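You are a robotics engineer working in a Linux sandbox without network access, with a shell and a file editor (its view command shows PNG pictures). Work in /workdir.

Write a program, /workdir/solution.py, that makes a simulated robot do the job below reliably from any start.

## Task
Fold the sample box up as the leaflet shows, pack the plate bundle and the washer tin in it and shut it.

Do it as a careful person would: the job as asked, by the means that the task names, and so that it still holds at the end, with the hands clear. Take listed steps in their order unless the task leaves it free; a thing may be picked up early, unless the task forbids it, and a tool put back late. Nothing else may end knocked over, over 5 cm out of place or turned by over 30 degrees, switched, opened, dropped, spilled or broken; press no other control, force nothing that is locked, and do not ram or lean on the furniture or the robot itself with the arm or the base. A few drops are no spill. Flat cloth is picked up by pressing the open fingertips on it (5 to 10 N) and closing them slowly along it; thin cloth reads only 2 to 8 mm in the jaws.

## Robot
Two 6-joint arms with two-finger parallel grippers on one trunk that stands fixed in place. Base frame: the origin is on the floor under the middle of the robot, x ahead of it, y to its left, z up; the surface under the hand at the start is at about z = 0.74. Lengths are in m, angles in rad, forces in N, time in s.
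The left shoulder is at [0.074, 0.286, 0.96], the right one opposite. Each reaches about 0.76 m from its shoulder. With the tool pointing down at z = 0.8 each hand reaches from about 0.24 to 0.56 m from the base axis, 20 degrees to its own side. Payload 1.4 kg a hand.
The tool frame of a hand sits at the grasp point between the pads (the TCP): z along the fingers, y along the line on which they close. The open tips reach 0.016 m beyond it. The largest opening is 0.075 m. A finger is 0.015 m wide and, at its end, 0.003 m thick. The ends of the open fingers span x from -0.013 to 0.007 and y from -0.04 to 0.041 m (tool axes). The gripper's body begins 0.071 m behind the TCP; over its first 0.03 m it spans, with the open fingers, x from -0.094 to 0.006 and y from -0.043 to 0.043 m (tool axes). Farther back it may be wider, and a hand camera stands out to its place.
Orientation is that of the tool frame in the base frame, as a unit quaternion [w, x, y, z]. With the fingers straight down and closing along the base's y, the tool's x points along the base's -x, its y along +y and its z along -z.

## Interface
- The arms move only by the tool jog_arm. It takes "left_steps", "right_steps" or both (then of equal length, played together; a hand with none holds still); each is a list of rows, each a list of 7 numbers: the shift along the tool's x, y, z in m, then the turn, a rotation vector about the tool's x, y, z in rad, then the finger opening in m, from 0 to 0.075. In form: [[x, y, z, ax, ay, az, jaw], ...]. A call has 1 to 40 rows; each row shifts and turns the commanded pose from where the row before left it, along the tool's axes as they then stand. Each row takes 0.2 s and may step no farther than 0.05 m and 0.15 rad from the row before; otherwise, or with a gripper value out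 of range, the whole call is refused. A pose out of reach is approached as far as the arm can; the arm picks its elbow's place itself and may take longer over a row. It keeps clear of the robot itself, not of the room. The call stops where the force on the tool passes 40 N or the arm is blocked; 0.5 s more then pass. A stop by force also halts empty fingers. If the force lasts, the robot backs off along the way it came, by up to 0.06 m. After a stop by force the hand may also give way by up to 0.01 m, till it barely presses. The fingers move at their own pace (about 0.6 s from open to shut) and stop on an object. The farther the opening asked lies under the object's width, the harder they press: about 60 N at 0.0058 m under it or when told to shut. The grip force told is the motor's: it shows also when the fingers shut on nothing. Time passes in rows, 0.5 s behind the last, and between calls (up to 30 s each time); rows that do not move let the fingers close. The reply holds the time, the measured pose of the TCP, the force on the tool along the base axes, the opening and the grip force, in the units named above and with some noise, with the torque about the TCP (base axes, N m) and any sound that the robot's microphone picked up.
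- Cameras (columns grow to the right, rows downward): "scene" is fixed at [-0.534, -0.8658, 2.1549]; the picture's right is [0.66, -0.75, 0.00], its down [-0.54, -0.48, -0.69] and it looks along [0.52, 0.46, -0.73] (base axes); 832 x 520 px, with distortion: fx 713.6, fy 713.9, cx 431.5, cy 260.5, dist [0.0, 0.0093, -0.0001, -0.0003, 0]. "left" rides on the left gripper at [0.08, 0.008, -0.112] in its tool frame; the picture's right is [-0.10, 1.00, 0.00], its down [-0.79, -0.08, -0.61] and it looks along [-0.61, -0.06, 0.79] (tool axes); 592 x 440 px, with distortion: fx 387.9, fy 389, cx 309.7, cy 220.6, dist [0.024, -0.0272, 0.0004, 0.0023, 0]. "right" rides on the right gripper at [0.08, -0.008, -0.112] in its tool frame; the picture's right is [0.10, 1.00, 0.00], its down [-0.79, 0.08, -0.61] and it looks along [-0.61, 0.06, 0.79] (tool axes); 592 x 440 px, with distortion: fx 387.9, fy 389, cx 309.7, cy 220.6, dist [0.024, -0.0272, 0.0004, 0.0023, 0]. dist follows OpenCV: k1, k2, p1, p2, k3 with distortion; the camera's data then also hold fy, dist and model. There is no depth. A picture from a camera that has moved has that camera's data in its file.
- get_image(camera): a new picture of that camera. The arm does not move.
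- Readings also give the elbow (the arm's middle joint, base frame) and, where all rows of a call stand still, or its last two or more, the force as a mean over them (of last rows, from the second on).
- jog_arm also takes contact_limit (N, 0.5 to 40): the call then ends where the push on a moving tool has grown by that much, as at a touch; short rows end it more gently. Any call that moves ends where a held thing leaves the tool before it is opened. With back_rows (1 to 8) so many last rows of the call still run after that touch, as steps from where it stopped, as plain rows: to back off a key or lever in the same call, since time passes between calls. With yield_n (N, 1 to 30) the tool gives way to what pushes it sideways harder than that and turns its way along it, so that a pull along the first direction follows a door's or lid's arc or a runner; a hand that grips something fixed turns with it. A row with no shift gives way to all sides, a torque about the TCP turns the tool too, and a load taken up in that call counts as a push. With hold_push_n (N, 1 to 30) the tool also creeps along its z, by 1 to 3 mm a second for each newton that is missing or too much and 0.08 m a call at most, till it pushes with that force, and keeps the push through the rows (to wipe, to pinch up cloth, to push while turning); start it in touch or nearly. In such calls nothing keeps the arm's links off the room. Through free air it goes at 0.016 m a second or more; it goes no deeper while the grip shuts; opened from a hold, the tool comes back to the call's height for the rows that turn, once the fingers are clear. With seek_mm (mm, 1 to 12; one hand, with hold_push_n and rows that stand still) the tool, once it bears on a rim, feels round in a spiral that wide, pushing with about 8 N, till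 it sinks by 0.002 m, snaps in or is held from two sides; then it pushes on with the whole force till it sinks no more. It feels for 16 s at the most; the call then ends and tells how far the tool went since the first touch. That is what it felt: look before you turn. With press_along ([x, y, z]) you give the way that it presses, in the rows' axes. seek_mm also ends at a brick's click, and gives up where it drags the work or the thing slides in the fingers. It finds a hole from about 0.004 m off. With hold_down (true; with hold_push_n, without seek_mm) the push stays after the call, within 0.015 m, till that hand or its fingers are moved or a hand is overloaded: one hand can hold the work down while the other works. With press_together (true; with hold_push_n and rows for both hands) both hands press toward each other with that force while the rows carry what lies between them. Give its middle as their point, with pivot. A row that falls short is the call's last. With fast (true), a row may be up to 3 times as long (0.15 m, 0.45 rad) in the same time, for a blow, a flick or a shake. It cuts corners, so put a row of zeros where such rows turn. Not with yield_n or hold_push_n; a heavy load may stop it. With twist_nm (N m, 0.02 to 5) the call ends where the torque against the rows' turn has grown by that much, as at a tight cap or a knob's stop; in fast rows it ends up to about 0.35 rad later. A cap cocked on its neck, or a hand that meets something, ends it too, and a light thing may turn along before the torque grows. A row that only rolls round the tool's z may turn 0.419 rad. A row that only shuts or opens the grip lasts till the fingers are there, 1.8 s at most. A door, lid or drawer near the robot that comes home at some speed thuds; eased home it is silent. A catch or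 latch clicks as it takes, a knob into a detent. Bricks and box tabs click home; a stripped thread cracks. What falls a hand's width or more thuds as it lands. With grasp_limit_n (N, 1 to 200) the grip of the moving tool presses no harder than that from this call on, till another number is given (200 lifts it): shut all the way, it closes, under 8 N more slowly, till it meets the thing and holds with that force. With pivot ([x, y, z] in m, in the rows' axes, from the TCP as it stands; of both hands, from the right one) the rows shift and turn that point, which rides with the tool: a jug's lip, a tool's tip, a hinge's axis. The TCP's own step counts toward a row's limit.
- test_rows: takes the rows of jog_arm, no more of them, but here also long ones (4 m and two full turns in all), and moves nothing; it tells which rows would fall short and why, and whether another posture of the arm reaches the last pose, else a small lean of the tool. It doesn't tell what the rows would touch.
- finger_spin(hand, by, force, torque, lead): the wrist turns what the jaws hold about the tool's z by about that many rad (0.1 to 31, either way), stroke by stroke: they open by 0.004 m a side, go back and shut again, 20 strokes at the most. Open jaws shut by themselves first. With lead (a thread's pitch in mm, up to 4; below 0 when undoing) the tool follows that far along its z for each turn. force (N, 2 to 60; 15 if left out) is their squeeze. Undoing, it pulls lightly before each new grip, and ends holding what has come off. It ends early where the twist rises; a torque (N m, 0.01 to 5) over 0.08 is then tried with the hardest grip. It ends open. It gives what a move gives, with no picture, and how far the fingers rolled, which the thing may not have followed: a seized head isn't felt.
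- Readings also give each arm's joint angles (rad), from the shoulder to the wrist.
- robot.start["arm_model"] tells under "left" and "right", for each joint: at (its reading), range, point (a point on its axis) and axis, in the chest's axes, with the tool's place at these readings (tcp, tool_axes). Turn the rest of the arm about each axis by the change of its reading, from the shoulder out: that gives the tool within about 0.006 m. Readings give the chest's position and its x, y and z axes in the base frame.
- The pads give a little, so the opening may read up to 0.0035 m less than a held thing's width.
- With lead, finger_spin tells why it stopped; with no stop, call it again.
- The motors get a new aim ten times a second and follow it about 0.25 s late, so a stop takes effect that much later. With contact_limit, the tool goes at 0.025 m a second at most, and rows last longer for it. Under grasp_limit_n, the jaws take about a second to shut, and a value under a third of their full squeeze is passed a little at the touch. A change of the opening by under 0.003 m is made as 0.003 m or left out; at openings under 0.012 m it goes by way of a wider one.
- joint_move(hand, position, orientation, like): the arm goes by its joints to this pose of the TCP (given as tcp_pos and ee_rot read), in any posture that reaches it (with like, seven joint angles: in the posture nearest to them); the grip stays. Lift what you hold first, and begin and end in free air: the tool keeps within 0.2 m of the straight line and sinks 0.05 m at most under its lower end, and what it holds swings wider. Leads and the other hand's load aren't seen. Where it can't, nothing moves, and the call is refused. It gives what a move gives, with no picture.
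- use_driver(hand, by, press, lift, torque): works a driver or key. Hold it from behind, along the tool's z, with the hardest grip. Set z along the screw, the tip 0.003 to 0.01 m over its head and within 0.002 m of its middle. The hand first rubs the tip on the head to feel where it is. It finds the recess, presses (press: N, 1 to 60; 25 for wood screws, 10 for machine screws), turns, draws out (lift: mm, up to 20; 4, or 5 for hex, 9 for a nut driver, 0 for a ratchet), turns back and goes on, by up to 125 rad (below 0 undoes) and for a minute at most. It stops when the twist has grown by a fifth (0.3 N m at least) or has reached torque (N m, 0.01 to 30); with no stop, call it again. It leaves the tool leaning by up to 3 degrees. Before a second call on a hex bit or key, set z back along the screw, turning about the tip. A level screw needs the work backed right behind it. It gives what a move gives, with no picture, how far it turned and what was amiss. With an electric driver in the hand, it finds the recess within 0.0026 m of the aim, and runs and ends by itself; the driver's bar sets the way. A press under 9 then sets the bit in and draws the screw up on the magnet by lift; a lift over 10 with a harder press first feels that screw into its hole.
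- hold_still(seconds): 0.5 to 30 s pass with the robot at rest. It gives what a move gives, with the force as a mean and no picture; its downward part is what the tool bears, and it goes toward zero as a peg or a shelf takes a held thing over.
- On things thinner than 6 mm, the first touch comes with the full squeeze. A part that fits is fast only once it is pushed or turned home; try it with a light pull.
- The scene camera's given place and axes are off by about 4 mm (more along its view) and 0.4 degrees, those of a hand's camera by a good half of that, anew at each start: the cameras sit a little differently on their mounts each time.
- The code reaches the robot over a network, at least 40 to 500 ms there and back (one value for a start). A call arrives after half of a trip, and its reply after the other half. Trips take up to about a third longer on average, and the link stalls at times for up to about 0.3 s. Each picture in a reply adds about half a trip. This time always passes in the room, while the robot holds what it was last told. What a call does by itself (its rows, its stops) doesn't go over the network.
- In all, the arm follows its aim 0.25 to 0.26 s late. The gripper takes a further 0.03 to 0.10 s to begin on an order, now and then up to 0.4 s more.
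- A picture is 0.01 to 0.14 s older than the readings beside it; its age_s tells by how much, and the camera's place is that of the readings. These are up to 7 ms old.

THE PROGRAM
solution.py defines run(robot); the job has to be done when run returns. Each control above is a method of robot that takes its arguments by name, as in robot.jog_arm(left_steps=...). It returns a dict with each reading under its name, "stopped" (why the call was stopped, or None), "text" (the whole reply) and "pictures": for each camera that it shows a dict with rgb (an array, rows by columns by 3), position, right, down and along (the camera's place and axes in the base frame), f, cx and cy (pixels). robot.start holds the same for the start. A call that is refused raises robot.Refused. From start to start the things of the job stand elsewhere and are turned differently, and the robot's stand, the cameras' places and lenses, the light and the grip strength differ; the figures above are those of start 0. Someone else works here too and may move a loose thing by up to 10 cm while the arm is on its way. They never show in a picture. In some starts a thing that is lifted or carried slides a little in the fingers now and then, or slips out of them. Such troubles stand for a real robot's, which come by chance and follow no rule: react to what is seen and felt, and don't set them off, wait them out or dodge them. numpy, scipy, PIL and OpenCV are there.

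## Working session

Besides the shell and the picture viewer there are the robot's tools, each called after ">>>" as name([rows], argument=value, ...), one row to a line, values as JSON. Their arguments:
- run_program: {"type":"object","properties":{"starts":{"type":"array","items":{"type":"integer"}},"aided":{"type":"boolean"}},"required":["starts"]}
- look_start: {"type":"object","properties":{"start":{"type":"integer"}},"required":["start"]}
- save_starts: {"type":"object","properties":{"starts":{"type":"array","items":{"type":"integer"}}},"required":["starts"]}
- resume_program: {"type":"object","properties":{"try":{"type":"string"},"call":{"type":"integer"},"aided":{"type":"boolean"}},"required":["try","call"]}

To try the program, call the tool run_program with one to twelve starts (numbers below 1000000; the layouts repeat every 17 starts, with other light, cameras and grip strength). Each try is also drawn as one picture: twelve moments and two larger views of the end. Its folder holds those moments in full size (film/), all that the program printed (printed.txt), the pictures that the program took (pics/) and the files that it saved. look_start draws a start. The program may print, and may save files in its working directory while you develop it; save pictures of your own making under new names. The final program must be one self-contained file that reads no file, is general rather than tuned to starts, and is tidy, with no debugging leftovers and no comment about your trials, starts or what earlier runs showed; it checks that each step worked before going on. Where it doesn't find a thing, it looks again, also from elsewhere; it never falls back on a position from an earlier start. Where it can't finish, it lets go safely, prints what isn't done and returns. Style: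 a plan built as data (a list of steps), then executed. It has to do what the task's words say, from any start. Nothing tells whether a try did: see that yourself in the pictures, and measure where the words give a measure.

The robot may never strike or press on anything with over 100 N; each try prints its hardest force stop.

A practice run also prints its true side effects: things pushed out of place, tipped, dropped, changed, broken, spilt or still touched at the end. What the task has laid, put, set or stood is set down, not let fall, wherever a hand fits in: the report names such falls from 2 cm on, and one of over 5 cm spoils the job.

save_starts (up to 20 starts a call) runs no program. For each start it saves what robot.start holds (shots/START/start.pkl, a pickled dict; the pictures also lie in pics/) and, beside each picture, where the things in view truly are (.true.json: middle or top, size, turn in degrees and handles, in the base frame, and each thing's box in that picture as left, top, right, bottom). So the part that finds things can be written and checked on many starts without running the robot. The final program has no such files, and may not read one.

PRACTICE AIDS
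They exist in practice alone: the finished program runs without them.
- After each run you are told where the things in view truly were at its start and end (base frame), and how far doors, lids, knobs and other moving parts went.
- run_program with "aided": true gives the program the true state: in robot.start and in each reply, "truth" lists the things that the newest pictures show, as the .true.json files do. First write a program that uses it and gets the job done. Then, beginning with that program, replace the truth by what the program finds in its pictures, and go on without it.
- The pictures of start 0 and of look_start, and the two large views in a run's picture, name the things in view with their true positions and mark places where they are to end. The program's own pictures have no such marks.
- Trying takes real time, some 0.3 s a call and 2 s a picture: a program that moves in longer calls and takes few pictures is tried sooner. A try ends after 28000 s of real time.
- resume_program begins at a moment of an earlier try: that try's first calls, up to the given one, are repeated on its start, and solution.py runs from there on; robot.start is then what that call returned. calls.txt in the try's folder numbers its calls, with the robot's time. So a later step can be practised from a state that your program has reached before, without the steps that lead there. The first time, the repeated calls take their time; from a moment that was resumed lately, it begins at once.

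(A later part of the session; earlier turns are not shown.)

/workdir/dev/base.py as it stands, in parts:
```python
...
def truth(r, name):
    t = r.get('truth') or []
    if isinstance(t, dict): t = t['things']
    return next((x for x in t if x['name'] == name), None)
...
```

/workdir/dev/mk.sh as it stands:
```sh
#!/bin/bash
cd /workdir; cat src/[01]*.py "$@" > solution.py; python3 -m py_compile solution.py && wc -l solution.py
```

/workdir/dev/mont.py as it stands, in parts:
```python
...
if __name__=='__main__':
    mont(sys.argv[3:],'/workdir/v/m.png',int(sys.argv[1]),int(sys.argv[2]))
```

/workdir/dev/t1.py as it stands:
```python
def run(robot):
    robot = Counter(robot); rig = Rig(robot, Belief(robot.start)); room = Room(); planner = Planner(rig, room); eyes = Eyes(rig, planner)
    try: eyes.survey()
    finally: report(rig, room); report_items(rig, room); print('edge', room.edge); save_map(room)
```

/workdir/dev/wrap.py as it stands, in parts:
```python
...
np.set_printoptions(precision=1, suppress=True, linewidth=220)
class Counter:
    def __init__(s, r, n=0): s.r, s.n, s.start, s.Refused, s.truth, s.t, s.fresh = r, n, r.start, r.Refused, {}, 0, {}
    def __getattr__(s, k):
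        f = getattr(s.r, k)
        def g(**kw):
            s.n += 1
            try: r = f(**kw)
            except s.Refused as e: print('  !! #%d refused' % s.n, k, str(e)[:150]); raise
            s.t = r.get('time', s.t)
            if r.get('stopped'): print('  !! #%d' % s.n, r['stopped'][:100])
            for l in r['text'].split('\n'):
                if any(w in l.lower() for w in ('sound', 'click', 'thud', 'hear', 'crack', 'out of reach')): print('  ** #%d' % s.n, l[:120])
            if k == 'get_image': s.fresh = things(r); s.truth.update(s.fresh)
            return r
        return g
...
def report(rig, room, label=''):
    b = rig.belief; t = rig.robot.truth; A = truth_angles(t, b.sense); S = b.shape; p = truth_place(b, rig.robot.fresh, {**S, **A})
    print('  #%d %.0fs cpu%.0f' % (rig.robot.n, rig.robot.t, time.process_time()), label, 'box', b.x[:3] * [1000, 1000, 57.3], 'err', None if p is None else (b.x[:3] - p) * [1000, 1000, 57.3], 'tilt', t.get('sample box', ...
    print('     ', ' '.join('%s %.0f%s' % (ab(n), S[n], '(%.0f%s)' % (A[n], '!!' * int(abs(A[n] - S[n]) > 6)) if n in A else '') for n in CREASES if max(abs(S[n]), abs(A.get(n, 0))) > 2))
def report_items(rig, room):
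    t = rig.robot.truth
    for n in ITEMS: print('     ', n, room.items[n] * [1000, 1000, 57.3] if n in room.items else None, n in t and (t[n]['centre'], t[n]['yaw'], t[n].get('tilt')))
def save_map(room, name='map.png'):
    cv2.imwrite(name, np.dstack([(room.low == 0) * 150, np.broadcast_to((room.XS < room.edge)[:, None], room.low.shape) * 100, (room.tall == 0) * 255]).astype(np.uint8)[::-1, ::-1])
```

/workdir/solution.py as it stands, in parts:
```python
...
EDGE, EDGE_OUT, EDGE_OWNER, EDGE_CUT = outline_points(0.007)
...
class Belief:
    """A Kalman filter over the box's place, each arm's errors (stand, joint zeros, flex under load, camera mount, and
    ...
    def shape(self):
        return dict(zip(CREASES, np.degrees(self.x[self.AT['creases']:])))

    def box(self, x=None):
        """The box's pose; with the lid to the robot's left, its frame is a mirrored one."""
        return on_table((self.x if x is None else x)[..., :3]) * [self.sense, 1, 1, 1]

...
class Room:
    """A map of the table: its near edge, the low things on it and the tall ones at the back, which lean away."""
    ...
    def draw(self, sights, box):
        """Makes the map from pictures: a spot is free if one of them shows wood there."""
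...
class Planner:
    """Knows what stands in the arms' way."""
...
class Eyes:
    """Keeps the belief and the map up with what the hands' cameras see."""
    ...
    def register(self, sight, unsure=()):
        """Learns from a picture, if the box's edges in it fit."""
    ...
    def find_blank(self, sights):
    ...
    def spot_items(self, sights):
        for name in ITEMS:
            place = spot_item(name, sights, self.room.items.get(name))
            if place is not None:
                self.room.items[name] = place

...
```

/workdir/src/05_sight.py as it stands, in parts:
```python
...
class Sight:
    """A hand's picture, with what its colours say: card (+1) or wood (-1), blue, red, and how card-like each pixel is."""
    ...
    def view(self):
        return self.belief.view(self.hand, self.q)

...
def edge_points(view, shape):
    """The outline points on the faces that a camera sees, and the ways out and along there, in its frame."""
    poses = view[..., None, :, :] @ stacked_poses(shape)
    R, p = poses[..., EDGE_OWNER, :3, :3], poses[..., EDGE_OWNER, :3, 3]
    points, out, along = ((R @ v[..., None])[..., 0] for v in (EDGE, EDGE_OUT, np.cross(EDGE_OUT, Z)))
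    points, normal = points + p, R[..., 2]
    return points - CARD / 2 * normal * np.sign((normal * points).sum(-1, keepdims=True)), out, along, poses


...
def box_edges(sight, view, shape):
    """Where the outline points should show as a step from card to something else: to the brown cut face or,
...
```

>>> run_program(starts=[0,3,7,9,11,15], aided=true)

```text
start 0: the program crashed; ended at 9 s after 8 calls; force stops 0; side effects: none; picture: runs/068_start0/film.png
truly, at the start (base frame, m): sample box middle [0.324, 0.105, 0.741], turned -174.0 degrees; plate bundle middle [0.347, -0.306, 0.748], turned -33.0 degrees; sample box inside top [0.325, 0.103, 0.743], turned -174.0 degrees; washer tin middle [0.473, -0.294, 0.748], turned -116.0 degrees; sample box right side middle [0.211, 0.092, 0.741], turned to -0.0 degrees (shut 90.0, open 0.0); sample box right back ear middle [0.223, -0.015, 0.741], turned to 0.0 degrees (shut 90.0, open 0.0); sample box back wall middle [0.337, -0.003, 0.741], turned to -0.0 degrees (shut 90.0, open 0.0); sample box right lid wing middle [0.246, -0.122, 0.741], turned to 0.0 degrees (shut 90.0, open 0.0); sample box front wall middle [0.312, 0.214, 0.741], turned to -0.0 degrees (shut 90.0, open 0.0); sample box lid middle [0.348, -0.107, 0.741], turned to 0.0 degrees (shut 90.0, open 0.0); sample box left side middle [0.438, 0.118, 0.741], turned to -0.0 degrees (shut 90.0, open 0.0); sample box left back ear middle [0.45, 0.011, 0.741], turned to 0.0 degrees (shut 90.0, open 0.0); sample box wall top middle [0.309, 0.244, 0.741], turned to -0.0 degrees (shut 90.0, open 0.0); sample box inner wall middle [0.305, 0.275, 0.741], turned to 0.0 degrees (shut 90.0, open 0.0); sample box left lid wing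 middle [0.451, -0.099, 0.741], turned to 0.0 degrees (shut 90.0, open 0.0); sample box left front ear middle [0.426, 0.225, 0.741], turned to -0.0 degrees (shut 90.0, open 0.0)
truly, at the end (base frame, m): sample box middle [0.324, 0.105, 0.741], turned -174.0 degrees; plate bundle middle [0.347, -0.306, 0.748], turned -33.0 degrees; sample box inside top [0.325, 0.103, 0.743], turned -174.0 degrees; washer tin middle [0.473, -0.294, 0.748], turned -116.0 degrees; sample box lid flap middle [0.359, -0.206, 0.741], turned to 0.0 degrees (shut 90.0, open 0.0); sample box front wall middle [0.312, 0.214, 0.741], turned to -0.0 degrees (shut 90.0, open 0.0); sample box wall top middle [0.309, 0.244, 0.741], turned to -0.0 degrees (shut 90.0, open 0.0); sample box left front ear middle [0.426, 0.225, 0.741], turned to -0.0 degrees (shut 90.0, open 0.0); sample box inner wall middle [0.305, 0.275, 0.741], turned to 0.0 degrees (shut 90.0, open 0.0); sample box lid middle [0.348, -0.107, 0.741], turned to 0.0 degrees (shut 90.0, open 0.0); sample box left side middle [0.438, 0.118, 0.741], turned to -0.0 degrees (shut 90.0, open 0.0); sample box right lid wing middle [0.246, -0.122, 0.741], turned to 0.0 degrees (shut 90.0, open 0.0); sample box left lid wing middle [0.451, -0.099, 0.741], turned to 0.0 degrees (shut 90.0, open 0.0); sample box right front ear middle [0.199, 0.199, 0.741], turned to -0.0 degrees (shut 90.0, open 0.0); sample box right side middle [0.211, 0.092, 0.741], turned to -0.0 degrees (shut 90.0, open 0.0); sample box back wall middle [0.337, -0.003, 0.741], turned to -0.0 degrees (shut 90.0, open 0.0)
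truly, parts that move: sample box right side turns from 90 (shut) to 0 (open) degrees: -0 at the start, -0 to -0 on the way, -0 at the end; sample box right back ear turns from 90 (shut) to 0 (open) degrees: 0 at the start, 0 to 0 on the way, 0 at the end; sample box back wall turns from 90 (shut) to 0 (open) degrees: -0 at the start, -0 to -0 on the way, -0 at the end; sample box right lid wing turns from 90 (shut) to 0 (open) degrees: 0 at the start, 0 to 0 on the way, 0 at the end; sample box front wall turns from 90 (shut) to 0 (open) degrees: -0 at the start, -0 to -0 on the way, -0 at the end; sample box lid turns from 90 (shut) to 0 (open) degrees: 0 at the start, 0 to 0 on the way, 0 at the end; sample box left side turns from 90 (shut) to 0 (open) degrees: -0 at the start, -0 to -0 on the way, -0 at the end; sample box left back ear turns from 90 (shut) to 0 (open) degrees: 0 at the start, 0 to 0 on the way, 0 at the end
  #8 9s cpu2  box [335.   90.  180.5] err [ 10.7 -15.   -6. ] tilt 0
      
      plate bundle None ([0.347, -0.306, 0.748], -33.0, 0)
      washer tin None ([0.473, -0.294, 0.748], -116.0, 0)
edge 0.0
Traceback (most recent call last):
  File "solution.py", line 1218, in run
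    try: eyes.survey()
         ~~~~~~~~~~~^^
  File "solution.py", line 1141, in survey
    for sight in self.find_blank(sights):
                 ~~~~~~~~~~~~~~~^^^^^^^^
  File "solution.py", line 1128, in find_blank
    if self.register(sight):
       ~~~~~~~~~~~~~^^^^^^^
  File "solution.py", line 1202, in register_logged
    fit = _register(self, sight, unsure, *a, **k)
  File "solution.py", line 1114, in register
    fit = fit_box(sight, unsure)
  File "solution.py", line 627, in fit_box
    J = slope(lambda d: (project(sight.picture, edge_points(*state(d))[0][:, used]) * edges.normals[used]).sum(-1), change)[1]
        ~~~~~^^^^^^^^^^^^^^^^^^^^^^^^^^^^^^^^^^^^^^^^^^^^^^^^^^^^^^^^^^^^^^^^^^^^^^^^^^^^^^^^^^^^^^^^^^^^^^^^^^^^^^^^^^^^^^
  File "solution.py", line 322, in slope
    values = function(np.vstack([x, x + 1e-6 * np.eye(len(x))]))
  File "solution.py", line 627, in <lambda>
    J = slope(lambda d: (project(sight.picture, edge_points(*state(d))[0][:, used]) * edges.normals[used]).sum(-1), change)[1]
                                                ~~~~~~~~~~~^^^^^^^^^^^
  File "solution.py", line 553, in edge_points
    points, normal = points + p, R[..., 2]
                     ~~~~~~~^~~
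ValueError: operands could not be broadcast together with shapes (21,772,3) (772,21,3)

start 3: the program crashed; ended at 9 s after 8 calls; force stops 0; side effects: none; picture: runs/068_start3/film.png
truly, at the start (base frame, m): sample box middle [0.407, -0.065, 0.741], turned 42.0 degrees; plate bundle middle [0.365, -0.323, 0.748], turned 16.0 degrees; sample box inside top [0.406, -0.063, 0.743], turned 42.0 degrees; washer tin middle [0.517, -0.332, 0.748], turned -102.0 degrees; folded work shirt middle [0.44, 0.496, 0.769], turned -89.0 degrees; folded work shirt middle [0.457, 0.501, 0.749], turned -91.0 degrees; sample box right lid wing middle [0.337, 0.165, 0.741], turned to 0.0 degrees (shut 90.0, open 0.0); sample box lid flap middle [0.196, 0.166, 0.741], turned to 0.0 degrees (shut 90.0, open 0.0); sample box lid middle [0.263, 0.093, 0.741], turned to -0.0 degrees (shut 90.0, open 0.0); sample box right back ear middle [0.419, 0.092, 0.741], turned to 0.0 degrees (shut 90.0, open 0.0); top tool cabinet drawer middle [-0.15, -0.767, 0.872], slid to 0.0 (shut 0.0, open 0.375); sample box back wall middle [0.333, 0.016, 0.741], turned to -0.0 degrees (shut 90.0, open 0.0); sample box left lid wing middle [0.185, 0.025, 0.741], turned to 0.0 degrees (shut 90.0, open 0.0); second tool cabinet drawer middle [-0.15, -0.767, 0.779], slid to 0.0 (shut 0.0, open 0.375)
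truly, at the end (base frame, m): sample box middle [0.407, -0.065, 0.741], turned 42.0 degrees; plate bundle middle [0.365, -0.323, 0.748], turned 16.0 degrees; sample box inside top [0.406, -0.063, 0.743], turned 42.0 degrees; washer tin middle [0.517, -0.332, 0.748], turned -102.0 degrees; sample box left front ear middle [0.396, -0.221, 0.741], turned to -0.0 degrees (shut 90.0, open 0.0); sample box right lid wing middle [0.337, 0.165, 0.741], turned to 0.0 degrees (shut 90.0, open 0.0); sample box left side middle [0.323, -0.142, 0.741], turned to 0.0 degrees (shut 90.0, open 0.0); sample box front wall middle [0.481, -0.145, 0.741], turned to -0.0 degrees (shut 90.0, open 0.0); sample box right back ear middle [0.419, 0.092, 0.741], turned to 0.0 degrees (shut 90.0, open 0.0); sample box wall top middle [0.502, -0.168, 0.741], turned to -0.0 degrees (shut 90.0, open 0.0); sample box lid middle [0.263, 0.093, 0.741], turned to -0.0 degrees (shut 90.0, open 0.0); sample box inner wall middle [0.522, -0.19, 0.741], turned to 0.0 degrees (shut 90.0, open 0.0); sample box lid flap middle [0.196, 0.166, 0.741], turned to 0.0 degrees (shut 90.0, open 0.0); sample box left back ear middle [0.25, -0.062, 0.741], turned to 0.0 degrees (shut 90.0, open 0.0); sample box back wall middle [0.333, 0.016, 0.741], turned to -0.0 degrees (shut 90.0, open 0.0); sample box right side middle [0.491, 0.012, 0.741], turned to -0.0 degrees (shut 90.0, open 0.0)
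truly, parts that move: sample box right lid wing turns from 90 (shut) to 0 (open) degrees: 0 at the start, 0 to 0 on the way, 0 at the end; sample box lid flap turns from 90 (shut) to 0 (open) degrees: 0 at the start, 0 to 0 on the way, 0 at the end; sample box lid turns from 90 (shut) to 0 (open) degrees: -0 at the start, -0 to -0 on the way, -0 at the end; sample box right back ear turns from 90 (shut) to 0 (open) degrees: 0 at the start, 0 to 0 on the way, 0 at the end; top tool cabinet drawer slides from 0 (shut) to 375 (open) mm: 0 at the start, 0 to 0 on the way, 0 at the end; sample box back wall turns from 90 (shut) to 0 (open) degrees: -0 at the start, -0 to -0 on the way, -0 at the end; sample box left lid wing turns from 90 (shut) to 0 (open) degrees: 0 at the start, 0 to 0 on the way, 0 at the end; second tool cabinet drawer slides from 0 (shut) to 375 (open) mm: 0 at the start, 0 to 0 on the way, 0 at the end
  #8 9s cpu3  box [410.  -90.   44.1] err [  2.9 -25.5   1.7] tilt 0
      
      plate bundle None ([0.365, -0.323, 0.748], 16.0, 0)
      washer tin None ([0.517, -0.332, 0.748], -102.0, 0)
edge 0.0
Traceback (most recent call last):
  File "solution.py", line 1218, in run
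    try: eyes.survey()
         ~~~~~~~~~~~^^
  File "solution.py", line 1141, in survey
    for sight in self.find_blank(sights):
                 ~~~~~~~~~~~~~~~^^^^^^^^
  File "solution.py", line 1128, in find_blank
    if self.register(sight):
       ~~~~~~~~~~~~~^^^^^^^
  File "solution.py", line 1202, in register_logged
    fit = _register(self, sight, unsure, *a, **k)
  File "solution.py", line 1114, in register
    fit = fit_box(sight, unsure)
  File "solution.py", line 627, in fit_box
    J = slope(lambda d: (project(sight.picture, edge_points(*state(d))[0][:, used]) * edges.normals[used]).sum(-1), change)[1]
        ~~~~~^^^^^^^^^^^^^^^^^^^^^^^^^^^^^^^^^^^^^^^^^^^^^^^^^^^^^^^^^^^^^^^^^^^^^^^^^^^^^^^^^^^^^^^^^^^^^^^^^^^^^^^^^^^^^^
  File "solution.py", line 322, in slope
    values = function(np.vstack([x, x + 1e-6 * np.eye(len(x))]))
  File "solution.py", line 627, in <lambda>
    J = slope(lambda d: (project(sight.picture, edge_points(*state(d))[0][:, used]) * edges.normals[used]).sum(-1), change)[1]
                                                ~~~~~~~~~~~^^^^^^^^^^^
  File "solution.py", line 553, in edge_points
    points, normal = points + p, R[..., 2]
                     ~~~~~~~^~~
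ValueError: operands could not be broadcast together with shapes (21,772,3) (772,21,3)

start 7: the program crashed; ended at 9 s after 8 calls; force stops 0; side effects: none; picture: runs/068_start7/film.png
truly, at the start (base frame, m): sample box middle [0.271, 0.124, 0.741], turned -152.0 degrees; plate bundle middle [0.288, -0.235, 0.748], turned -9.0 degrees; sample box inside top [0.272, 0.122, 0.743], turned -152.0 degrees; washer tin middle [0.407, -0.251, 0.748], turned -107.0 degrees; sample box right lid wing middle [0.282, -0.116, 0.741], turned to 0.0 degrees (shut 90.0, open 0.0); sample box lid middle [0.371, -0.064, 0.741], turned to 0.0 degrees (shut 90.0, open 0.0); sample box lid flap middle [0.418, -0.152, 0.741], turned to 0.0 degrees (shut 90.0, open 0.0); sample box left side middle [0.372, 0.178, 0.741], turned to -0.0 degrees (shut 90.0, open 0.0); sample box back wall middle [0.322, 0.027, 0.741], turned to -0.0 degrees (shut 90.0, open 0.0); sample box right back ear middle [0.221, -0.025, 0.741], turned to 0.0 degrees (shut 90.0, open 0.0); sample box front wall middle [0.219, 0.22, 0.741], turned to -0.0 degrees (shut 90.0, open 0.0); sample box left back ear middle [0.422, 0.083, 0.741], turned to 0.0 degrees (shut 90.0, open 0.0); sample box left front ear middle [0.321, 0.272, 0.741], turned to -0.0 degrees (shut 90.0, open 0.0); sample box right side middle [0.17, 0.07, 0.741], turned to -0.0 degrees (shut 90.0, open 0.0); sample box wall top middle [0.205, 0.248, 0.741], turned to -0.0 degrees (shut 90.0, open 0.0); sample box inner wall middle [0.191, 0.274, 0.741], turned to -0.0 degrees (shut 90.0, open 0.0)
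truly, at the end (base frame, m): sample box middle [0.271, 0.124, 0.741], turned -152.0 degrees; plate bundle middle [0.288, -0.235, 0.748], turned -9.0 degrees; sample box inside top [0.272, 0.122, 0.743], turned -152.0 degrees; washer tin middle [0.407, -0.251, 0.748], turned -107.0 degrees; sample box left side middle [0.372, 0.178, 0.741], turned to -0.0 degrees (shut 90.0, open 0.0); sample box left front ear middle [0.321, 0.272, 0.741], turned to -0.0 degrees (shut 90.0, open 0.0); sample box lid flap middle [0.418, -0.152, 0.741], turned to 0.0 degrees (shut 90.0, open 0.0); sample box right lid wing middle [0.282, -0.116, 0.741], turned to 0.0 degrees (shut 90.0, open 0.0); sample box front wall middle [0.219, 0.22, 0.741], turned to -0.0 degrees (shut 90.0, open 0.0); sample box lid middle [0.371, -0.064, 0.741], turned to 0.0 degrees (shut 90.0, open 0.0); sample box wall top middle [0.205, 0.248, 0.741], turned to -0.0 degrees (shut 90.0, open 0.0); sample box left back ear middle [0.422, 0.083, 0.741], turned to 0.0 degrees (shut 90.0, open 0.0); sample box inner wall middle [0.191, 0.274, 0.741], turned to -0.0 degrees (shut 90.0, open 0.0); sample box back wall middle [0.322, 0.027, 0.741], turned to -0.0 degrees (shut 90.0, open 0.0); sample box left lid wing middle [0.464, -0.019, 0.741], turned to 0.0 degrees (shut 90.0, open 0.0); sample box right back ear middle [0.221, -0.025, 0.741], turned to 0.0 degrees (shut 90.0, open 0.0)
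truly, parts that move: sample box right lid wing turns from 90 (shut) to 0 (open) degrees: 0 at the start, 0 to 0 on the way, 0 at the end; sample box lid turns from 90 (shut) to 0 (open) degrees: 0 at the start, 0 to 0 on the way, 0 at the end; sample box lid flap turns from 90 (shut) to 0 (open) degrees: 0 at the start, 0 to 0 on the way, 0 at the end; sample box left side turns from 90 (shut) to 0 (open) degrees: -0 at the start, -0 to -0 on the way, -0 at the end; sample box back wall turns from 90 (shut) to 0 (open) degrees: -0 at the start, -0 to -0 on the way, -0 at the end; sample box right back ear turns from 90 (shut) to 0 (open) degrees: 0 at the start, 0 to 0 on the way, 0 at the end; sample box front wall turns from 90 (shut) to 0 (open) degrees: -0 at the start, -0 to -0 on the way, -0 at the end; sample box left back ear turns from 90 (shut) to 0 (open) degrees: 0 at the start, 0 to 0 on the way, 0 at the end
  #8 8s cpu3  box [305.   15.   24.1] err [  34.2 -108.8  176. ] tilt 0
      
      plate bundle None ([0.288, -0.235, 0.748], -9.0, 0)
      washer tin None ([0.407, -0.251, 0.748], -107.0, 0)
edge 0.0
Traceback (most recent call last):
  File "solution.py", line 1218, in run
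    try: eyes.survey()
         ~~~~~~~~~~~^^
  File "solution.py", line 1141, in survey
    for sight in self.find_blank(sights):
                 ~~~~~~~~~~~~~~~^^^^^^^^
  File "solution.py", line 1128, in find_blank
    if self.register(sight):
       ~~~~~~~~~~~~~^^^^^^^
  File "solution.py", line 1202, in register_logged
    fit = _register(self, sight, unsure, *a, **k)
  File "solution.py", line 1114, in register
    fit = fit_box(sight, unsure)
  File "solution.py", line 627, in fit_box
    J = slope(lambda d: (project(sight.picture, edge_points(*state(d))[0][:, used]) * edges.normals[used]).sum(-1), change)[1]
        ~~~~~^^^^^^^^^^^^^^^^^^^^^^^^^^^^^^^^^^^^^^^^^^^^^^^^^^^^^^^^^^^^^^^^^^^^^^^^^^^^^^^^^^^^^^^^^^^^^^^^^^^^^^^^^^^^^^
  File "solution.py", line 322, in slope
    values = function(np.vstack([x, x + 1e-6 * np.eye(len(x))]))
  File "solution.py", line 627, in <lambda>
    J = slope(lambda d: (project(sight.picture, edge_points(*state(d))[0][:, used]) * edges.normals[used]).sum(-1), change)[1]
                                                ~~~~~~~~~~~^^^^^^^^^^^
  File "solution.py", line 553, in edge_points
    points, normal = points + p, R[..., 2]
                     ~~~~~~~^~~
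ValueError: operands could not be broadcast together with shapes (21,772,3) (772,21,3)

start 9: the program crashed; ended at 11 s after 8 calls; force stops 0; side effects: none; picture: runs/068_start9/film.png
truly, at the start (base frame, m): sample box middle [0.492, 0.219, 0.741], turned 170.0 degrees; plate bundle middle [0.5, -0.188, 0.748], turned -80.0 degrees; sample box inside top [0.492, 0.217, 0.743], turned 170.0 degrees; washer tin middle [0.625, -0.223, 0.748], turned -94.0 degrees; sample box right front ear middle [0.398, 0.344, 0.741], turned to -0.0 degrees (shut 90.0, open 0.0); folded work shirt middle [0.54, 0.646, 0.769], turned -89.0 degrees; folded work shirt middle [0.557, 0.651, 0.749], turned -91.0 degrees; sample box inner wall middle [0.521, 0.387, 0.741], turned to 0.0 degrees (shut 90.0, open 0.0); sample box wall top middle [0.516, 0.357, 0.741], turned to -0.0 degrees (shut 90.0, open 0.0); sample box front wall middle [0.511, 0.327, 0.741], turned to -0.0 degrees (shut 90.0, open 0.0); sample box right side middle [0.38, 0.238, 0.741], turned to -0.0 degrees (shut 90.0, open 0.0); sample box left front ear middle [0.623, 0.306, 0.741], turned to -0.0 degrees (shut 90.0, open 0.0)
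truly, at the end (base frame, m): sample box middle [0.492, 0.219, 0.741], turned 170.0 degrees; plate bundle middle [0.5, -0.188, 0.748], turned -80.0 degrees; sample box inside top [0.492, 0.217, 0.743], turned 170.0 degrees; washer tin middle [0.625, -0.223, 0.748], turned -94.0 degrees; sample box right side middle [0.38, 0.238, 0.741], turned to -0.0 degrees (shut 90.0, open 0.0); sample box right back ear middle [0.362, 0.132, 0.741], turned to 0.0 degrees (shut 90.0, open 0.0); sample box right front ear middle [0.398, 0.344, 0.741], turned to -0.0 degrees (shut 90.0, open 0.0); sample box lid flap middle [0.44, -0.089, 0.741], turned to 0.0 degrees (shut 90.0, open 0.0); sample box back wall middle [0.474, 0.111, 0.741], turned to -0.0 degrees (shut 90.0, open 0.0); sample box right lid wing middle [0.355, 0.023, 0.741], turned to 0.0 degrees (shut 90.0, open 0.0); sample box front wall middle [0.511, 0.327, 0.741], turned to -0.0 degrees (shut 90.0, open 0.0); sample box wall top middle [0.516, 0.357, 0.741], turned to -0.0 degrees (shut 90.0, open 0.0); sample box lid middle [0.457, 0.009, 0.741], turned to 0.0 degrees (shut 90.0, open 0.0); sample box inner wall middle [0.521, 0.387, 0.741], turned to 0.0 degrees (shut 90.0, open 0.0); sample box left side middle [0.605, 0.2, 0.741], turned to -0.0 degrees (shut 90.0, open 0.0); sample box left back ear middle [0.587, 0.094, 0.741], turned to 0.0 degrees (shut 90.0, open 0.0)
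truly, parts that move: sample box right front ear turns from 90 (shut) to 0 (open) degrees: -0 at the start, -0 to -0 on the way, -0 at the end; sample box inner wall turns from 90 (shut) to 0 (open) degrees: 0 at the start, 0 to 0 on the way, 0 at the end; sample box wall top turns from 90 (shut) to 0 (open) degrees: -0 at the start, -0 to -0 on the way, -0 at the end; sample box front wall turns from 90 (shut) to 0 (open) degrees: -0 at the start, -0 to -0 on the way, -0 at the end; sample box right side turns from 90 (shut) to 0 (open) degrees: -0 at the start, -0 to -0 on the way, -0 at the end; sample box left front ear turns from 90 (shut) to 0 (open) degrees: -0 at the start, -0 to -0 on the way, -0 at the end; sample box right back ear turns from 90 (shut) to 0 (open) degrees: 0 at the start, 0 to 0 on the way, 0 at the end; sample box lid flap turns from 90 (shut) to 0 (open) degrees: 0 at the start, 0 to 0 on the way, 0 at the end
  #8 10s cpu3  box [500.  225.  172.5] err [7.6 5.8 2. ] tilt 0
      
      plate bundle None ([0.5, -0.188, 0.748], -80.0, 0)
      washer tin None ([0.625, -0.223, 0.748], -94.0, 0)
edge 0.0
Traceback (most recent call last):
  File "solution.py", line 1218, in run
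    try: eyes.survey()
         ~~~~~~~~~~~^^
  File "solution.py", line 1141, in survey
    for sight in self.find_blank(sights):
                 ~~~~~~~~~~~~~~~^^^^^^^^
  File "solution.py", line 1128, in find_blank
    if self.register(sight):
       ~~~~~~~~~~~~~^^^^^^^
  File "solution.py", line 1202, in register_logged
    fit = _register(self, sight, unsure, *a, **k)
  File "solution.py", line 1114, in register
    fit = fit_box(sight, unsure)
  File "solution.py", line 627, in fit_box
    J = slope(lambda d: (project(sight.picture, edge_points(*state(d))[0][:, used]) * edges.normals[used]).sum(-1), change)[1]
        ~~~~~^^^^^^^^^^^^^^^^^^^^^^^^^^^^^^^^^^^^^^^^^^^^^^^^^^^^^^^^^^^^^^^^^^^^^^^^^^^^^^^^^^^^^^^^^^^^^^^^^^^^^^^^^^^^^^
  File "solution.py", line 322, in slope
    values = function(np.vstack([x, x + 1e-6 * np.eye(len(x))]))
  File "solution.py", line 627, in <lambda>
    J = slope(lambda d: (project(sight.picture, edge_points(*state(d))[0][:, used]) * edges.normals[used]).sum(-1), change)[1]
                                                ~~~~~~~~~~~^^^^^^^^^^^
  File "solution.py", line 553, in edge_points
    points, normal = points + p, R[..., 2]
                     ~~~~~~~^~~
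ValueError: operands could not be broadcast together with shapes (21,772,3) (772,21,3)

start 11: the program crashed; ended at 11 s after 8 calls; force stops 0; side effects: none; picture: runs/068_start11/film.png
truly, at the start (base frame, m): sample box middle [0.434, 0.087, 0.741], turned -180.0 degrees; plate bundle middle [0.375, -0.301, 0.748], turned -54.0 degrees; sample box inside top [0.434, 0.085, 0.743], turned -180.0 degrees; washer tin middle [0.567, -0.323, 0.748], turned -119.0 degrees; folded work shirt middle [0.49, 0.546, 0.769], turned -89.0 degrees; sample box inner wall middle [0.434, 0.257, 0.741], turned to -0.0 degrees (shut 90.0, open 0.0); sample box right front ear middle [0.32, 0.194, 0.741], turned to -0.0 degrees (shut 90.0, open 0.0); folded work shirt middle [0.507, 0.551, 0.749], turned -91.0 degrees; sample box wall top middle [0.434, 0.227, 0.741], turned to -0.0 degrees (shut 90.0, open 0.0); sample box front wall middle [0.434, 0.196, 0.741], turned to -0.0 degrees (shut 90.0, open 0.0); top tool cabinet drawer middle [-0.1, -0.717, 0.872], slid to 0.0 (shut 0.0, open 0.375); sample box lid flap middle [0.435, -0.226, 0.741], turned to 0.0 degrees (shut 90.0, open 0.0); sample box right side middle [0.32, 0.087, 0.741], turned to -0.0 degrees (shut 90.0, open 0.0); sample box left front ear middle [0.548, 0.195, 0.741], turned to -0.0 degrees (shut 90.0, open 0.0); second tool cabinet drawer middle [-0.1, -0.717, 0.779], slid to 0.0 (shut 0.0, open 0.375); sample box right lid wing middle [0.331, -0.13, 0.741], turned to 0.0 degrees (shut 90.0, open 0.0)
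truly, at the end (base frame, m): sample box middle [0.434, 0.087, 0.741], turned -180.0 degrees; plate bundle middle [0.375, -0.301, 0.748], turned -54.0 degrees; sample box inside top [0.434, 0.085, 0.743], turned -180.0 degrees; washer tin middle [0.567, -0.323, 0.748], turned -119.0 degrees; sample box right front ear middle [0.32, 0.194, 0.741], turned to -0.0 degrees (shut 90.0, open 0.0); sample box wall top middle [0.434, 0.227, 0.741], turned to -0.0 degrees (shut 90.0, open 0.0); sample box front wall middle [0.434, 0.196, 0.741], turned to -0.0 degrees (shut 90.0, open 0.0); sample box lid flap middle [0.435, -0.226, 0.741], turned to 0.0 degrees (shut 90.0, open 0.0); sample box inner wall middle [0.434, 0.257, 0.741], turned to -0.0 degrees (shut 90.0, open 0.0); sample box right lid wing middle [0.331, -0.13, 0.741], turned to 0.0 degrees (shut 90.0, open 0.0); sample box lid middle [0.435, -0.126, 0.741], turned to 0.0 degrees (shut 90.0, open 0.0); sample box right side middle [0.32, 0.087, 0.741], turned to -0.0 degrees (shut 90.0, open 0.0); sample box right back ear middle [0.32, -0.021, 0.741], turned to 0.0 degrees (shut 90.0, open 0.0); sample box left front ear middle [0.548, 0.195, 0.741], turned to -0.0 degrees (shut 90.0, open 0.0); sample box left lid wing middle [0.538, -0.129, 0.741], turned to 0.0 degrees (shut 90.0, open 0.0); sample box back wall middle [0.434, -0.022, 0.741], turned to -0.0 degrees (shut 90.0, open 0.0)
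truly, parts that move: sample box inner wall turns from 90 (shut) to 0 (open) degrees: -0 at the start, -0 to -0 on the way, -0 at the end; sample box right front ear turns from 90 (shut) to 0 (open) degrees: -0 at the start, -0 to -0 on the way, -0 at the end; sample box wall top turns from 90 (shut) to 0 (open) degrees: -0 at the start, -0 to -0 on the way, -0 at the end; sample box front wall turns from 90 (shut) to 0 (open) degrees: -0 at the start, -0 to -0 on the way, -0 at the end; top tool cabinet drawer slides from 0 (shut) to 375 (open) mm: 0 at the start, 0 to 0 on the way, 0 at the end; sample box lid flap turns from 90 (shut) to 0 (open) degrees: 0 at the start, 0 to 0 on the way, 0 at the end; sample box right side turns from 90 (shut) to 0 (open) degrees: -0 at the start, -0 to -0 on the way, -0 at the end; sample box left front ear turns from 90 (shut) to 0 (open) degrees: -0 at the start, -0 to -0 on the way, -0 at the end
  #8 10s cpu3  box [440.   60.  176.5] err [  5.7 -26.8  -3.7] tilt 0
      
      plate bundle None ([0.375, -0.301, 0.748], -54.0, 0)
      washer tin None ([0.567, -0.323, 0.748], -119.0, 0)
edge 0.0
Traceback (most recent call last):
  File "solution.py", line 1218, in run
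    try: eyes.survey()
         ~~~~~~~~~~~^^
  File "solution.py", line 1141, in survey
    for sight in self.find_blank(sights):
                 ~~~~~~~~~~~~~~~^^^^^^^^
  File "solution.py", line 1128, in find_blank
    if self.register(sight):
       ~~~~~~~~~~~~~^^^^^^^
  File "solution.py", line 1202, in register_logged
    fit = _register(self, sight, unsure, *a, **k)
  File "solution.py", line 1114, in register
    fit = fit_box(sight, unsure)
  File "solution.py", line 627, in fit_box
    J = slope(lambda d: (project(sight.picture, edge_points(*state(d))[0][:, used]) * edges.normals[used]).sum(-1), change)[1]
        ~~~~~^^^^^^^^^^^^^^^^^^^^^^^^^^^^^^^^^^^^^^^^^^^^^^^^^^^^^^^^^^^^^^^^^^^^^^^^^^^^^^^^^^^^^^^^^^^^^^^^^^^^^^^^^^^^^^
  File "solution.py", line 322, in slope
    values = function(np.vstack([x, x + 1e-6 * np.eye(len(x))]))
  File "solution.py", line 627, in <lambda>
    J = slope(lambda d: (project(sight.picture, edge_points(*state(d))[0][:, used]) * edges.normals[used]).sum(-1), change)[1]
                                                ~~~~~~~~~~~^^^^^^^^^^^
  File "solution.py", line 553, in edge_points
    points, normal = points + p, R[..., 2]
                     ~~~~~~~^~~
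ValueError: operands could not be broadcast together with shapes (21,772,3) (772,21,3)

start 15: the program crashed; ended at 9 s after 8 calls; force stops 0; side effects: none; picture: runs/068_start15/film.png
truly, at the start (base frame, m): sample box middle [0.326, 0.072, 0.741], turned -3.0 degrees; plate bundle middle [0.261, -0.228, 0.748], turned -57.0 degrees; sample box inside top [0.326, 0.074, 0.743], turned -3.0 degrees; washer tin middle [0.406, -0.211, 0.748], turned -77.0 degrees; sample box back wall middle [0.332, 0.181, 0.741], turned to -0.0 degrees (shut 90.0, open 0.0); sample box left side middle [0.212, 0.079, 0.741], turned to -0.0 degrees (shut 90.0, open 0.0); sample box right side middle [0.44, 0.065, 0.741], turned to -0.0 degrees (shut 90.0, open 0.0); sample box front wall middle [0.32, -0.037, 0.741], turned to -0.0 degrees (shut 90.0, open 0.0); sample box inner wall middle [0.316, -0.098, 0.741], turned to 0.0 degrees (shut 90.0, open 0.0); sample box left back ear middle [0.218, 0.186, 0.741], turned to 0.0 degrees (shut 90.0, open 0.0); sample box wall top middle [0.318, -0.068, 0.741], turned to -0.0 degrees (shut 90.0, open 0.0); sample box right back ear middle [0.446, 0.173, 0.741], turned to 0.0 degrees (shut 90.0, open 0.0); sample box left front ear middle [0.206, -0.029, 0.741], turned to -0.0 degrees (shut 90.0, open 0.0); sample box right front ear middle [0.433, -0.042, 0.741], turned to -0.0 degrees (shut 90.0, open 0.0); sample box lid middle [0.338, 0.285, 0.741], turned to 0.0 degrees (shut 90.0, open 0.0); folding leaflet middle [0.588, 0.147, 0.873], turned -96.0 degrees
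truly, at the end (base frame, m): sample box middle [0.326, 0.072, 0.741], turned -3.0 degrees; plate bundle middle [0.261, -0.228, 0.748], turned -57.0 degrees; sample box inside top [0.326, 0.074, 0.743], turned -3.0 degrees; washer tin middle [0.406, -0.211, 0.748], turned -77.0 degrees; sample box back wall middle [0.332, 0.181, 0.741], turned to -0.0 degrees (shut 90.0, open 0.0); sample box lid middle [0.338, 0.285, 0.741], turned to 0.0 degrees (shut 90.0, open 0.0); sample box right back ear middle [0.446, 0.173, 0.741], turned to 0.0 degrees (shut 90.0, open 0.0); sample box right lid wing middle [0.442, 0.282, 0.741], turned to 0.0 degrees (shut 90.0, open 0.0); sample box inner wall middle [0.316, -0.098, 0.741], turned to 0.0 degrees (shut 90.0, open 0.0); sample box left back ear middle [0.218, 0.186, 0.741], turned to 0.0 degrees (shut 90.0, open 0.0); sample box left lid wing middle [0.235, 0.294, 0.741], turned to 0.0 degrees (shut 90.0, open 0.0); sample box wall top middle [0.318, -0.068, 0.741], turned to -0.0 degrees (shut 90.0, open 0.0); folding leaflet middle [0.588, 0.147, 0.873], turned -96.0 degrees; sample box right side middle [0.44, 0.065, 0.741], turned to -0.0 degrees (shut 90.0, open 0.0); sample box front wall middle [0.32, -0.037, 0.741], turned to -0.0 degrees (shut 90.0, open 0.0); sample box lid flap middle [0.344, 0.384, 0.741], turned to 0.0 degrees (shut 90.0, open 0.0)
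truly, parts that move: sample box back wall turns from 90 (shut) to 0 (open) degrees: -0 at the start, -0 to -0 on the way, -0 at the end; sample box left side turns from 90 (shut) to 0 (open) degrees: -0 at the start, -0 to -0 on the way, -0 at the end; sample box right side turns from 90 (shut) to 0 (open) degrees: -0 at the start, -0 to -0 on the way, -0 at the end; sample box front wall turns from 90 (shut) to 0 (open) degrees: -0 at the start, -0 to -0 on the way, -0 at the end; sample box inner wall turns from 90 (shut) to 0 (open) degrees: 0 at the start, 0 to 0 on the way, 0 at the end; sample box left back ear turns from 90 (shut) to 0 (open) degrees: 0 at the start, 0 to 0 on the way, 0 at the end; sample box wall top turns from 90 (shut) to 0 (open) degrees: -0 at the start, -0 to -0 on the way, -0 at the end; sample box right back ear turns from 90 (shut) to 0 (open) degrees: 0 at the start, 0 to 0 on the way, 0 at the end
  #8 8s cpu2  box [305.  60.   0.] err [-20.9 -12.    3.3] tilt 0
      
      plate bundle None ([0.261, -0.228, 0.748], -57.0, 0)
      washer tin None ([0.406, -0.211, 0.748], -77.0, 0)
edge 0.0
Traceback (most recent call last):
  File "solution.py", line 1218, in run
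    try: eyes.survey()
         ~~~~~~~~~~~^^
  File "solution.py", line 1141, in survey
    for sight in self.find_blank(sights):
                 ~~~~~~~~~~~~~~~^^^^^^^^
  File "solution.py", line 1128, in find_blank
    if self.register(sight):
       ~~~~~~~~~~~~~^^^^^^^
  File "solution.py", line 1202, in register_logged
    fit = _register(self, sight, unsure, *a, **k)
  File "solution.py", line 1114, in register
    fit = fit_box(sight, unsure)
  File "solution.py", line 627, in fit_box
    J = slope(lambda d: (project(sight.picture, edge_points(*state(d))[0][:, used]) * edges.normals[used]).sum(-1), change)[1]
        ~~~~~^^^^^^^^^^^^^^^^^^^^^^^^^^^^^^^^^^^^^^^^^^^^^^^^^^^^^^^^^^^^^^^^^^^^^^^^^^^^^^^^^^^^^^^^^^^^^^^^^^^^^^^^^^^^^^
  File "solution.py", line 322, in slope
    values = function(np.vstack([x, x + 1e-6 * np.eye(len(x))]))
  File "solution.py", line 627, in <lambda>
    J = slope(lambda d: (project(sight.picture, edge_points(*state(d))[0][:, used]) * edges.normals[used]).sum(-1), change)[1]
                                                ~~~~~~~~~~~^^^^^^^^^^^
  File "solution.py", line 553, in edge_points
    points, normal = points + p, R[..., 2]
                     ~~~~~~~^~~
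ValueError: operands could not be broadcast together with shapes (21,772,3) (772,21,3)
```

```bash
cd /workdir; for s in 0 3 7 9 11 15; do stat -c '%y %n' runs/068_start$s/solution.py runs/068_start$s/printed.txt | cut -c12-23,36-; done; ls runs/068_start7 runs/068_start7/pics
python3 - <<'E'
p='/workdir/src/05_sight.py'; s=open(p).read()
s=s.replace("    R, p = poses[..., EDGE_OWNER, :3, :3], poses[..., EDGE_OWNER, :3, 3]\n","    R, p = poses[..., :3, :3][..., EDGE_OWNER, :, :], poses[..., :3, 3][..., EDGE_OWNER, :]\n")
open(p,'w').write(s)
p='/workdir/dev/wrap.py'; s=open(p).read()
s=s.replace("class Counter:","import builtins\ndef print(*a, **k):\n    with open('log.txt', 'a') as f: builtins.print(*a, **k, file=f)\nif os.environ.get('OFFLINE'): print = builtins.print\nclass Counter:",1)
open(p,'w').write(s)
E
cat > dev/rep.py <<'E'
import os; os.environ['OFFLINE']='1'
import pickle, sys, glob, time, numpy as np, cv2
sys.path.insert(0,'/workdir')
import solution as S
def load(run, n, belief=None):
    d=pickle.load(open(f'/workdir/runs/{run}/sight{n:04d}.pkl','rb'))
    if belief is None: belief=S.Belief.__new__(S.Belief); belief.__dict__.update(pickle.loads(d['belief']))
    f=glob.glob(f'/workdir/runs/{run}/pics/{n:03d}_{d["hand"]}.png') or [sorted(glob.glob(f'/workdir/runs/{run}/pics/*_left.png')+glob.glob(f'/workdir/runs/{run}/pics/*_right.png'),key=lambda f:int(os.path.basename(f).split('_')[0]))[::-1][::-1][[k for k in numbers(run)].index(n)-len(numbers(run))]]
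    pic=dict(d['picture'],rgb=cv2.imread(f[0])[...,::-1].copy())
    s=S.Sight(belief,d['hand'],pic,d['white'],d['jaw'],d['other']); s.n=n; s.truth=d['truth']; s.d=d; return s
def numbers(run): return sorted(int(f[-8:-4]) for f in glob.glob(f'/workdir/runs/{run}/sight*.pkl'))
def overlay(s, fit=None, scale=1):
    im=s.picture['rgb'][...,::-1].copy(); im[~s.free]=im[~s.free]*0.6
    im=cv2.resize(im,None,fx=scale,fy=scale)
    e=S.box_edges(s,s.view() if fit is None else fit.view,s.belief.shape if fit is None else dict(zip(S.CREASES,np.degrees(fit.creases))))
    for i,p in enumerate(e.pixels):
        if e.shown[i]: cv2.circle(im,tuple(int(v) for v in (p+0.5)*scale),1,(255,0,0) if fit is None else (0,200,0) if fit.found[i] else (0,0,255),-1)
    cv2.putText(im,str(s.n),(4,16),0,0.6,(0,255,255),2); return im
def sheet(ims,cols,out='/workdir/v/m.png',w=None):
    if w: ims=[cv2.resize(i,(w,i.shape[0]*w//i.shape[1]),interpolation=cv2.INTER_AREA) for i in ims]
    ims=ims+[ims[0]*0]*(-len(ims)%cols); cv2.imwrite(out,np.vstack([np.hstack(ims[i:i+cols]) for i in range(0,len(ims),cols)]))
class Stub: pass
def eyes_for(belief):
    rig=Stub(); rig.belief=belief; rig.robot=Stub(); rig.robot.truth={}; rig.robot.n=0; rig.robot.t=0; room=S.Room(); pl=S.Planner(rig,room); return S.Eyes(rig,pl)
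E
dev/mk.sh dev/wrap.py dev/t1.py; cat > dev/o1.py <<'E'
from rep import *
ims=[]
for run in sys.argv[1:]:
    ns=numbers(run); b=load(run,ns[-1]).belief; ss=[load(run,n,b) for n in ns[:4]]; e=eyes_for(b); t=time.time()
    for s in ss: e.rig.robot.truth.update(s.truth)
    e.rig.robot.fresh=e.rig.robot.truth
    for s in e.find_blank(ss): e.register(s)
    e.spot_items(ss); e.room.draw(ss,b.box()); S.report(e.rig,e.room,run); S.report_items(e.rig,e.room); print('edge',e.room.edge,time.time()-t); S.save_map(e.room,'/workdir/v/map.png')
    ims+=[overlay(s) for s in ss]+[cv2.resize(cv2.imread('/workdir/v/map.png'),(592,440),interpolation=0)]
sheet(ims,5,w=390)
E
cd dev; python3 o1.py 068_start{0,3,7,9,11,15}
```

```text
02:15:25.895 runs/068_start0/solution.py
02:15:34.561 runs/068_start0/printed.txt
02:15:11.183 runs/068_start3/solution.py
02:15:21.410 runs/068_start3/printed.txt
02:15:08.092 runs/068_start7/solution.py
02:15:17.327 runs/068_start7/printed.txt
02:15:08.211 runs/068_start9/solution.py
02:15:20.030 runs/068_start9/printed.txt
02:15:08.813 runs/068_start11/solution.py
02:15:20.358 runs/068_start11/printed.txt
02:15:25.999 runs/068_start15/solution.py
02:15:39.333 runs/068_start15/printed.txt
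runs/068_start7:
calls.txt
film
film.png
map.png
pics
printed.txt
sight0004.pkl
sight0005.pkl
sight0007.pkl
sight0008.pkl
solution.py

runs/068_start7/pics:
000_left.json
000_left.png
000_right.json
000_right.png
000_scene.json
000_scene.png
004_left.json
004_left.png
005_right.json
005_right.png
008_left.json
008_left.png
009_right.json
009_right.png
1223 solution.py
    fit #8 r 166/173 [16.  11.8  2.7] 0.1s
    fit #7 l 142/156 [-39.1  11.2   7.6] 0.1s
    fit #4 l 76/83 [3.7 0.9 1.7] 0.1s
    fit #5 r 58/60 [ 2.3 -1.5 -0.7] 0.1s
  #0 0s cpu3 068_start0 box [335.1 103.1 185.1] err [10.7 -2.  -1.4] tilt 0
      
      plate bundle [ 349.6 -307.1  145.4] ([0.347, -0.306, 0.748], -33.0, 0)
      washer tin [ 473.5 -297.5    0. ] ([0.473, -0.294, 0.748], -116.0, 0)
edge 0.2749999999999999 2.1785519123077393
    fit #7 l 151/166 [ 17.7 -15.4   2.3] 0.1s
    fit #8 r 139/172 [-5.  -7.6  4. ] 0.1s
    fit #5 r 64/64 [ 1.6  4.7 -0.4] 0.0s
    fit #4 l 57/64 [1.6 0.3 0.1] 0.0s
  #0 0s cpu5 068_start3 box [398.6 -68.6  41.5] err [-8.5 -4.1 -0.9] tilt 0
      
      plate bundle [ 353.8 -327.2   15. ] ([0.365, -0.323, 0.748], 16.0, 0)
      washer tin [ 502.8 -338.     0. ] ([0.517, -0.332, 0.748], -102.0, 0)
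edge 0.2724999999999999 1.8375983238220215
    fit #7 l NONE [0. 0. 0.] 0.1s
    fit #8 r NONE [0. 0. 0.] 0.1s
    fit #4 l 66/74 [-2.9 -3.6  5. ] 0.1s
    fit #7 l 127/143 [ 5.  -0.7 -2.6] 0.1s
    fit #8 r 156/165 [ 1.5 -4.8  2.4] 0.1s
    fit #5 r 45/45 [-0.2 -2.  -0.2] 0.0s
  #0 0s cpu7 068_start7 box [279.9 126.1 208. ] err [ 9.1  2.3 -0.1] tilt 0
      
      plate bundle None ([0.288, -0.235, 0.748], -9.0, 0)
      washer tin [ 414.  -247.9    0. ] ([0.407, -0.251, 0.748], -107.0, 0)
edge 0.2374999999999999 1.892347812652588
    fit #4 l 131/142 [-8.4  1.2  1.7] 0.1s
    fit #8 r 131/132 [-3.6 -6.5  1.6] 0.1s
    fit #7 l 116/126 [-1.5 -1.1 -0.1] 0.0s
    fit #5 r 44/44 [-0.3  0.3  0.5] 0.0s
  #0 0s cpu9 068_start9 box [492.  226.2 171. ] err [-0.3  7.   0.6] tilt 0
      
      plate bundle [ 505.4 -178.5  100.8] ([0.5, -0.188, 0.748], -80.0, 0)
      washer tin [ 627.7 -212.5    0. ] ([0.625, -0.223, 0.748], -94.0, 0)
edge 0.32999999999999985 1.708362102508545
    fit #7 l 129/134 [-9.6 13.5  2.4] 0.1s
    fit #8 r 139/147 [23.   3.4  2.9] 0.1s
    fit #4 l 61/67 [-3.4  0.6  0.6] 0.0s
    fit #5 r 72/72 [ 2.6 -0.8 -0.5] 0.0s
  #0 0s cpu10 068_start11 box [435.7  85.2 179.3] err [ 1.4 -1.6 -0.8] tilt 0
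      
      plate bundle [ 372.2 -301.8  125.8] ([0.375, -0.301, 0.748], -54.0, 0)
      washer tin [ 562.  -324.7    0. ] ([0.567, -0.323, 0.748], -119.0, 0)
edge 0.27999999999999986 1.7286112308502197
    fit #8 r 164/167 [ 5.8 -7.5  4.1] 0.1s
    fit #7 l 108/115 [ 1.2 -0.7  2.4] 0.1s
    fit #4 l 97/104 [ 3.  -2.5 -0.8] 0.0s
    fit #5 r 32/32 [-0.8 -0.1  0.5] 0.0s
  #0 0s cpu12 068_start15 box [330.1  77.2  -2.3] err [4.1 5.2 1.1] tilt 0
      
      plate bundle None ([0.261, -0.228, 0.748], -57.0, 0)
      washer tin [ 416.3 -205.1    0. ] ([0.406, -0.211, 0.748], -77.0, 0)
edge 0.23999999999999988 1.680335283279419
```

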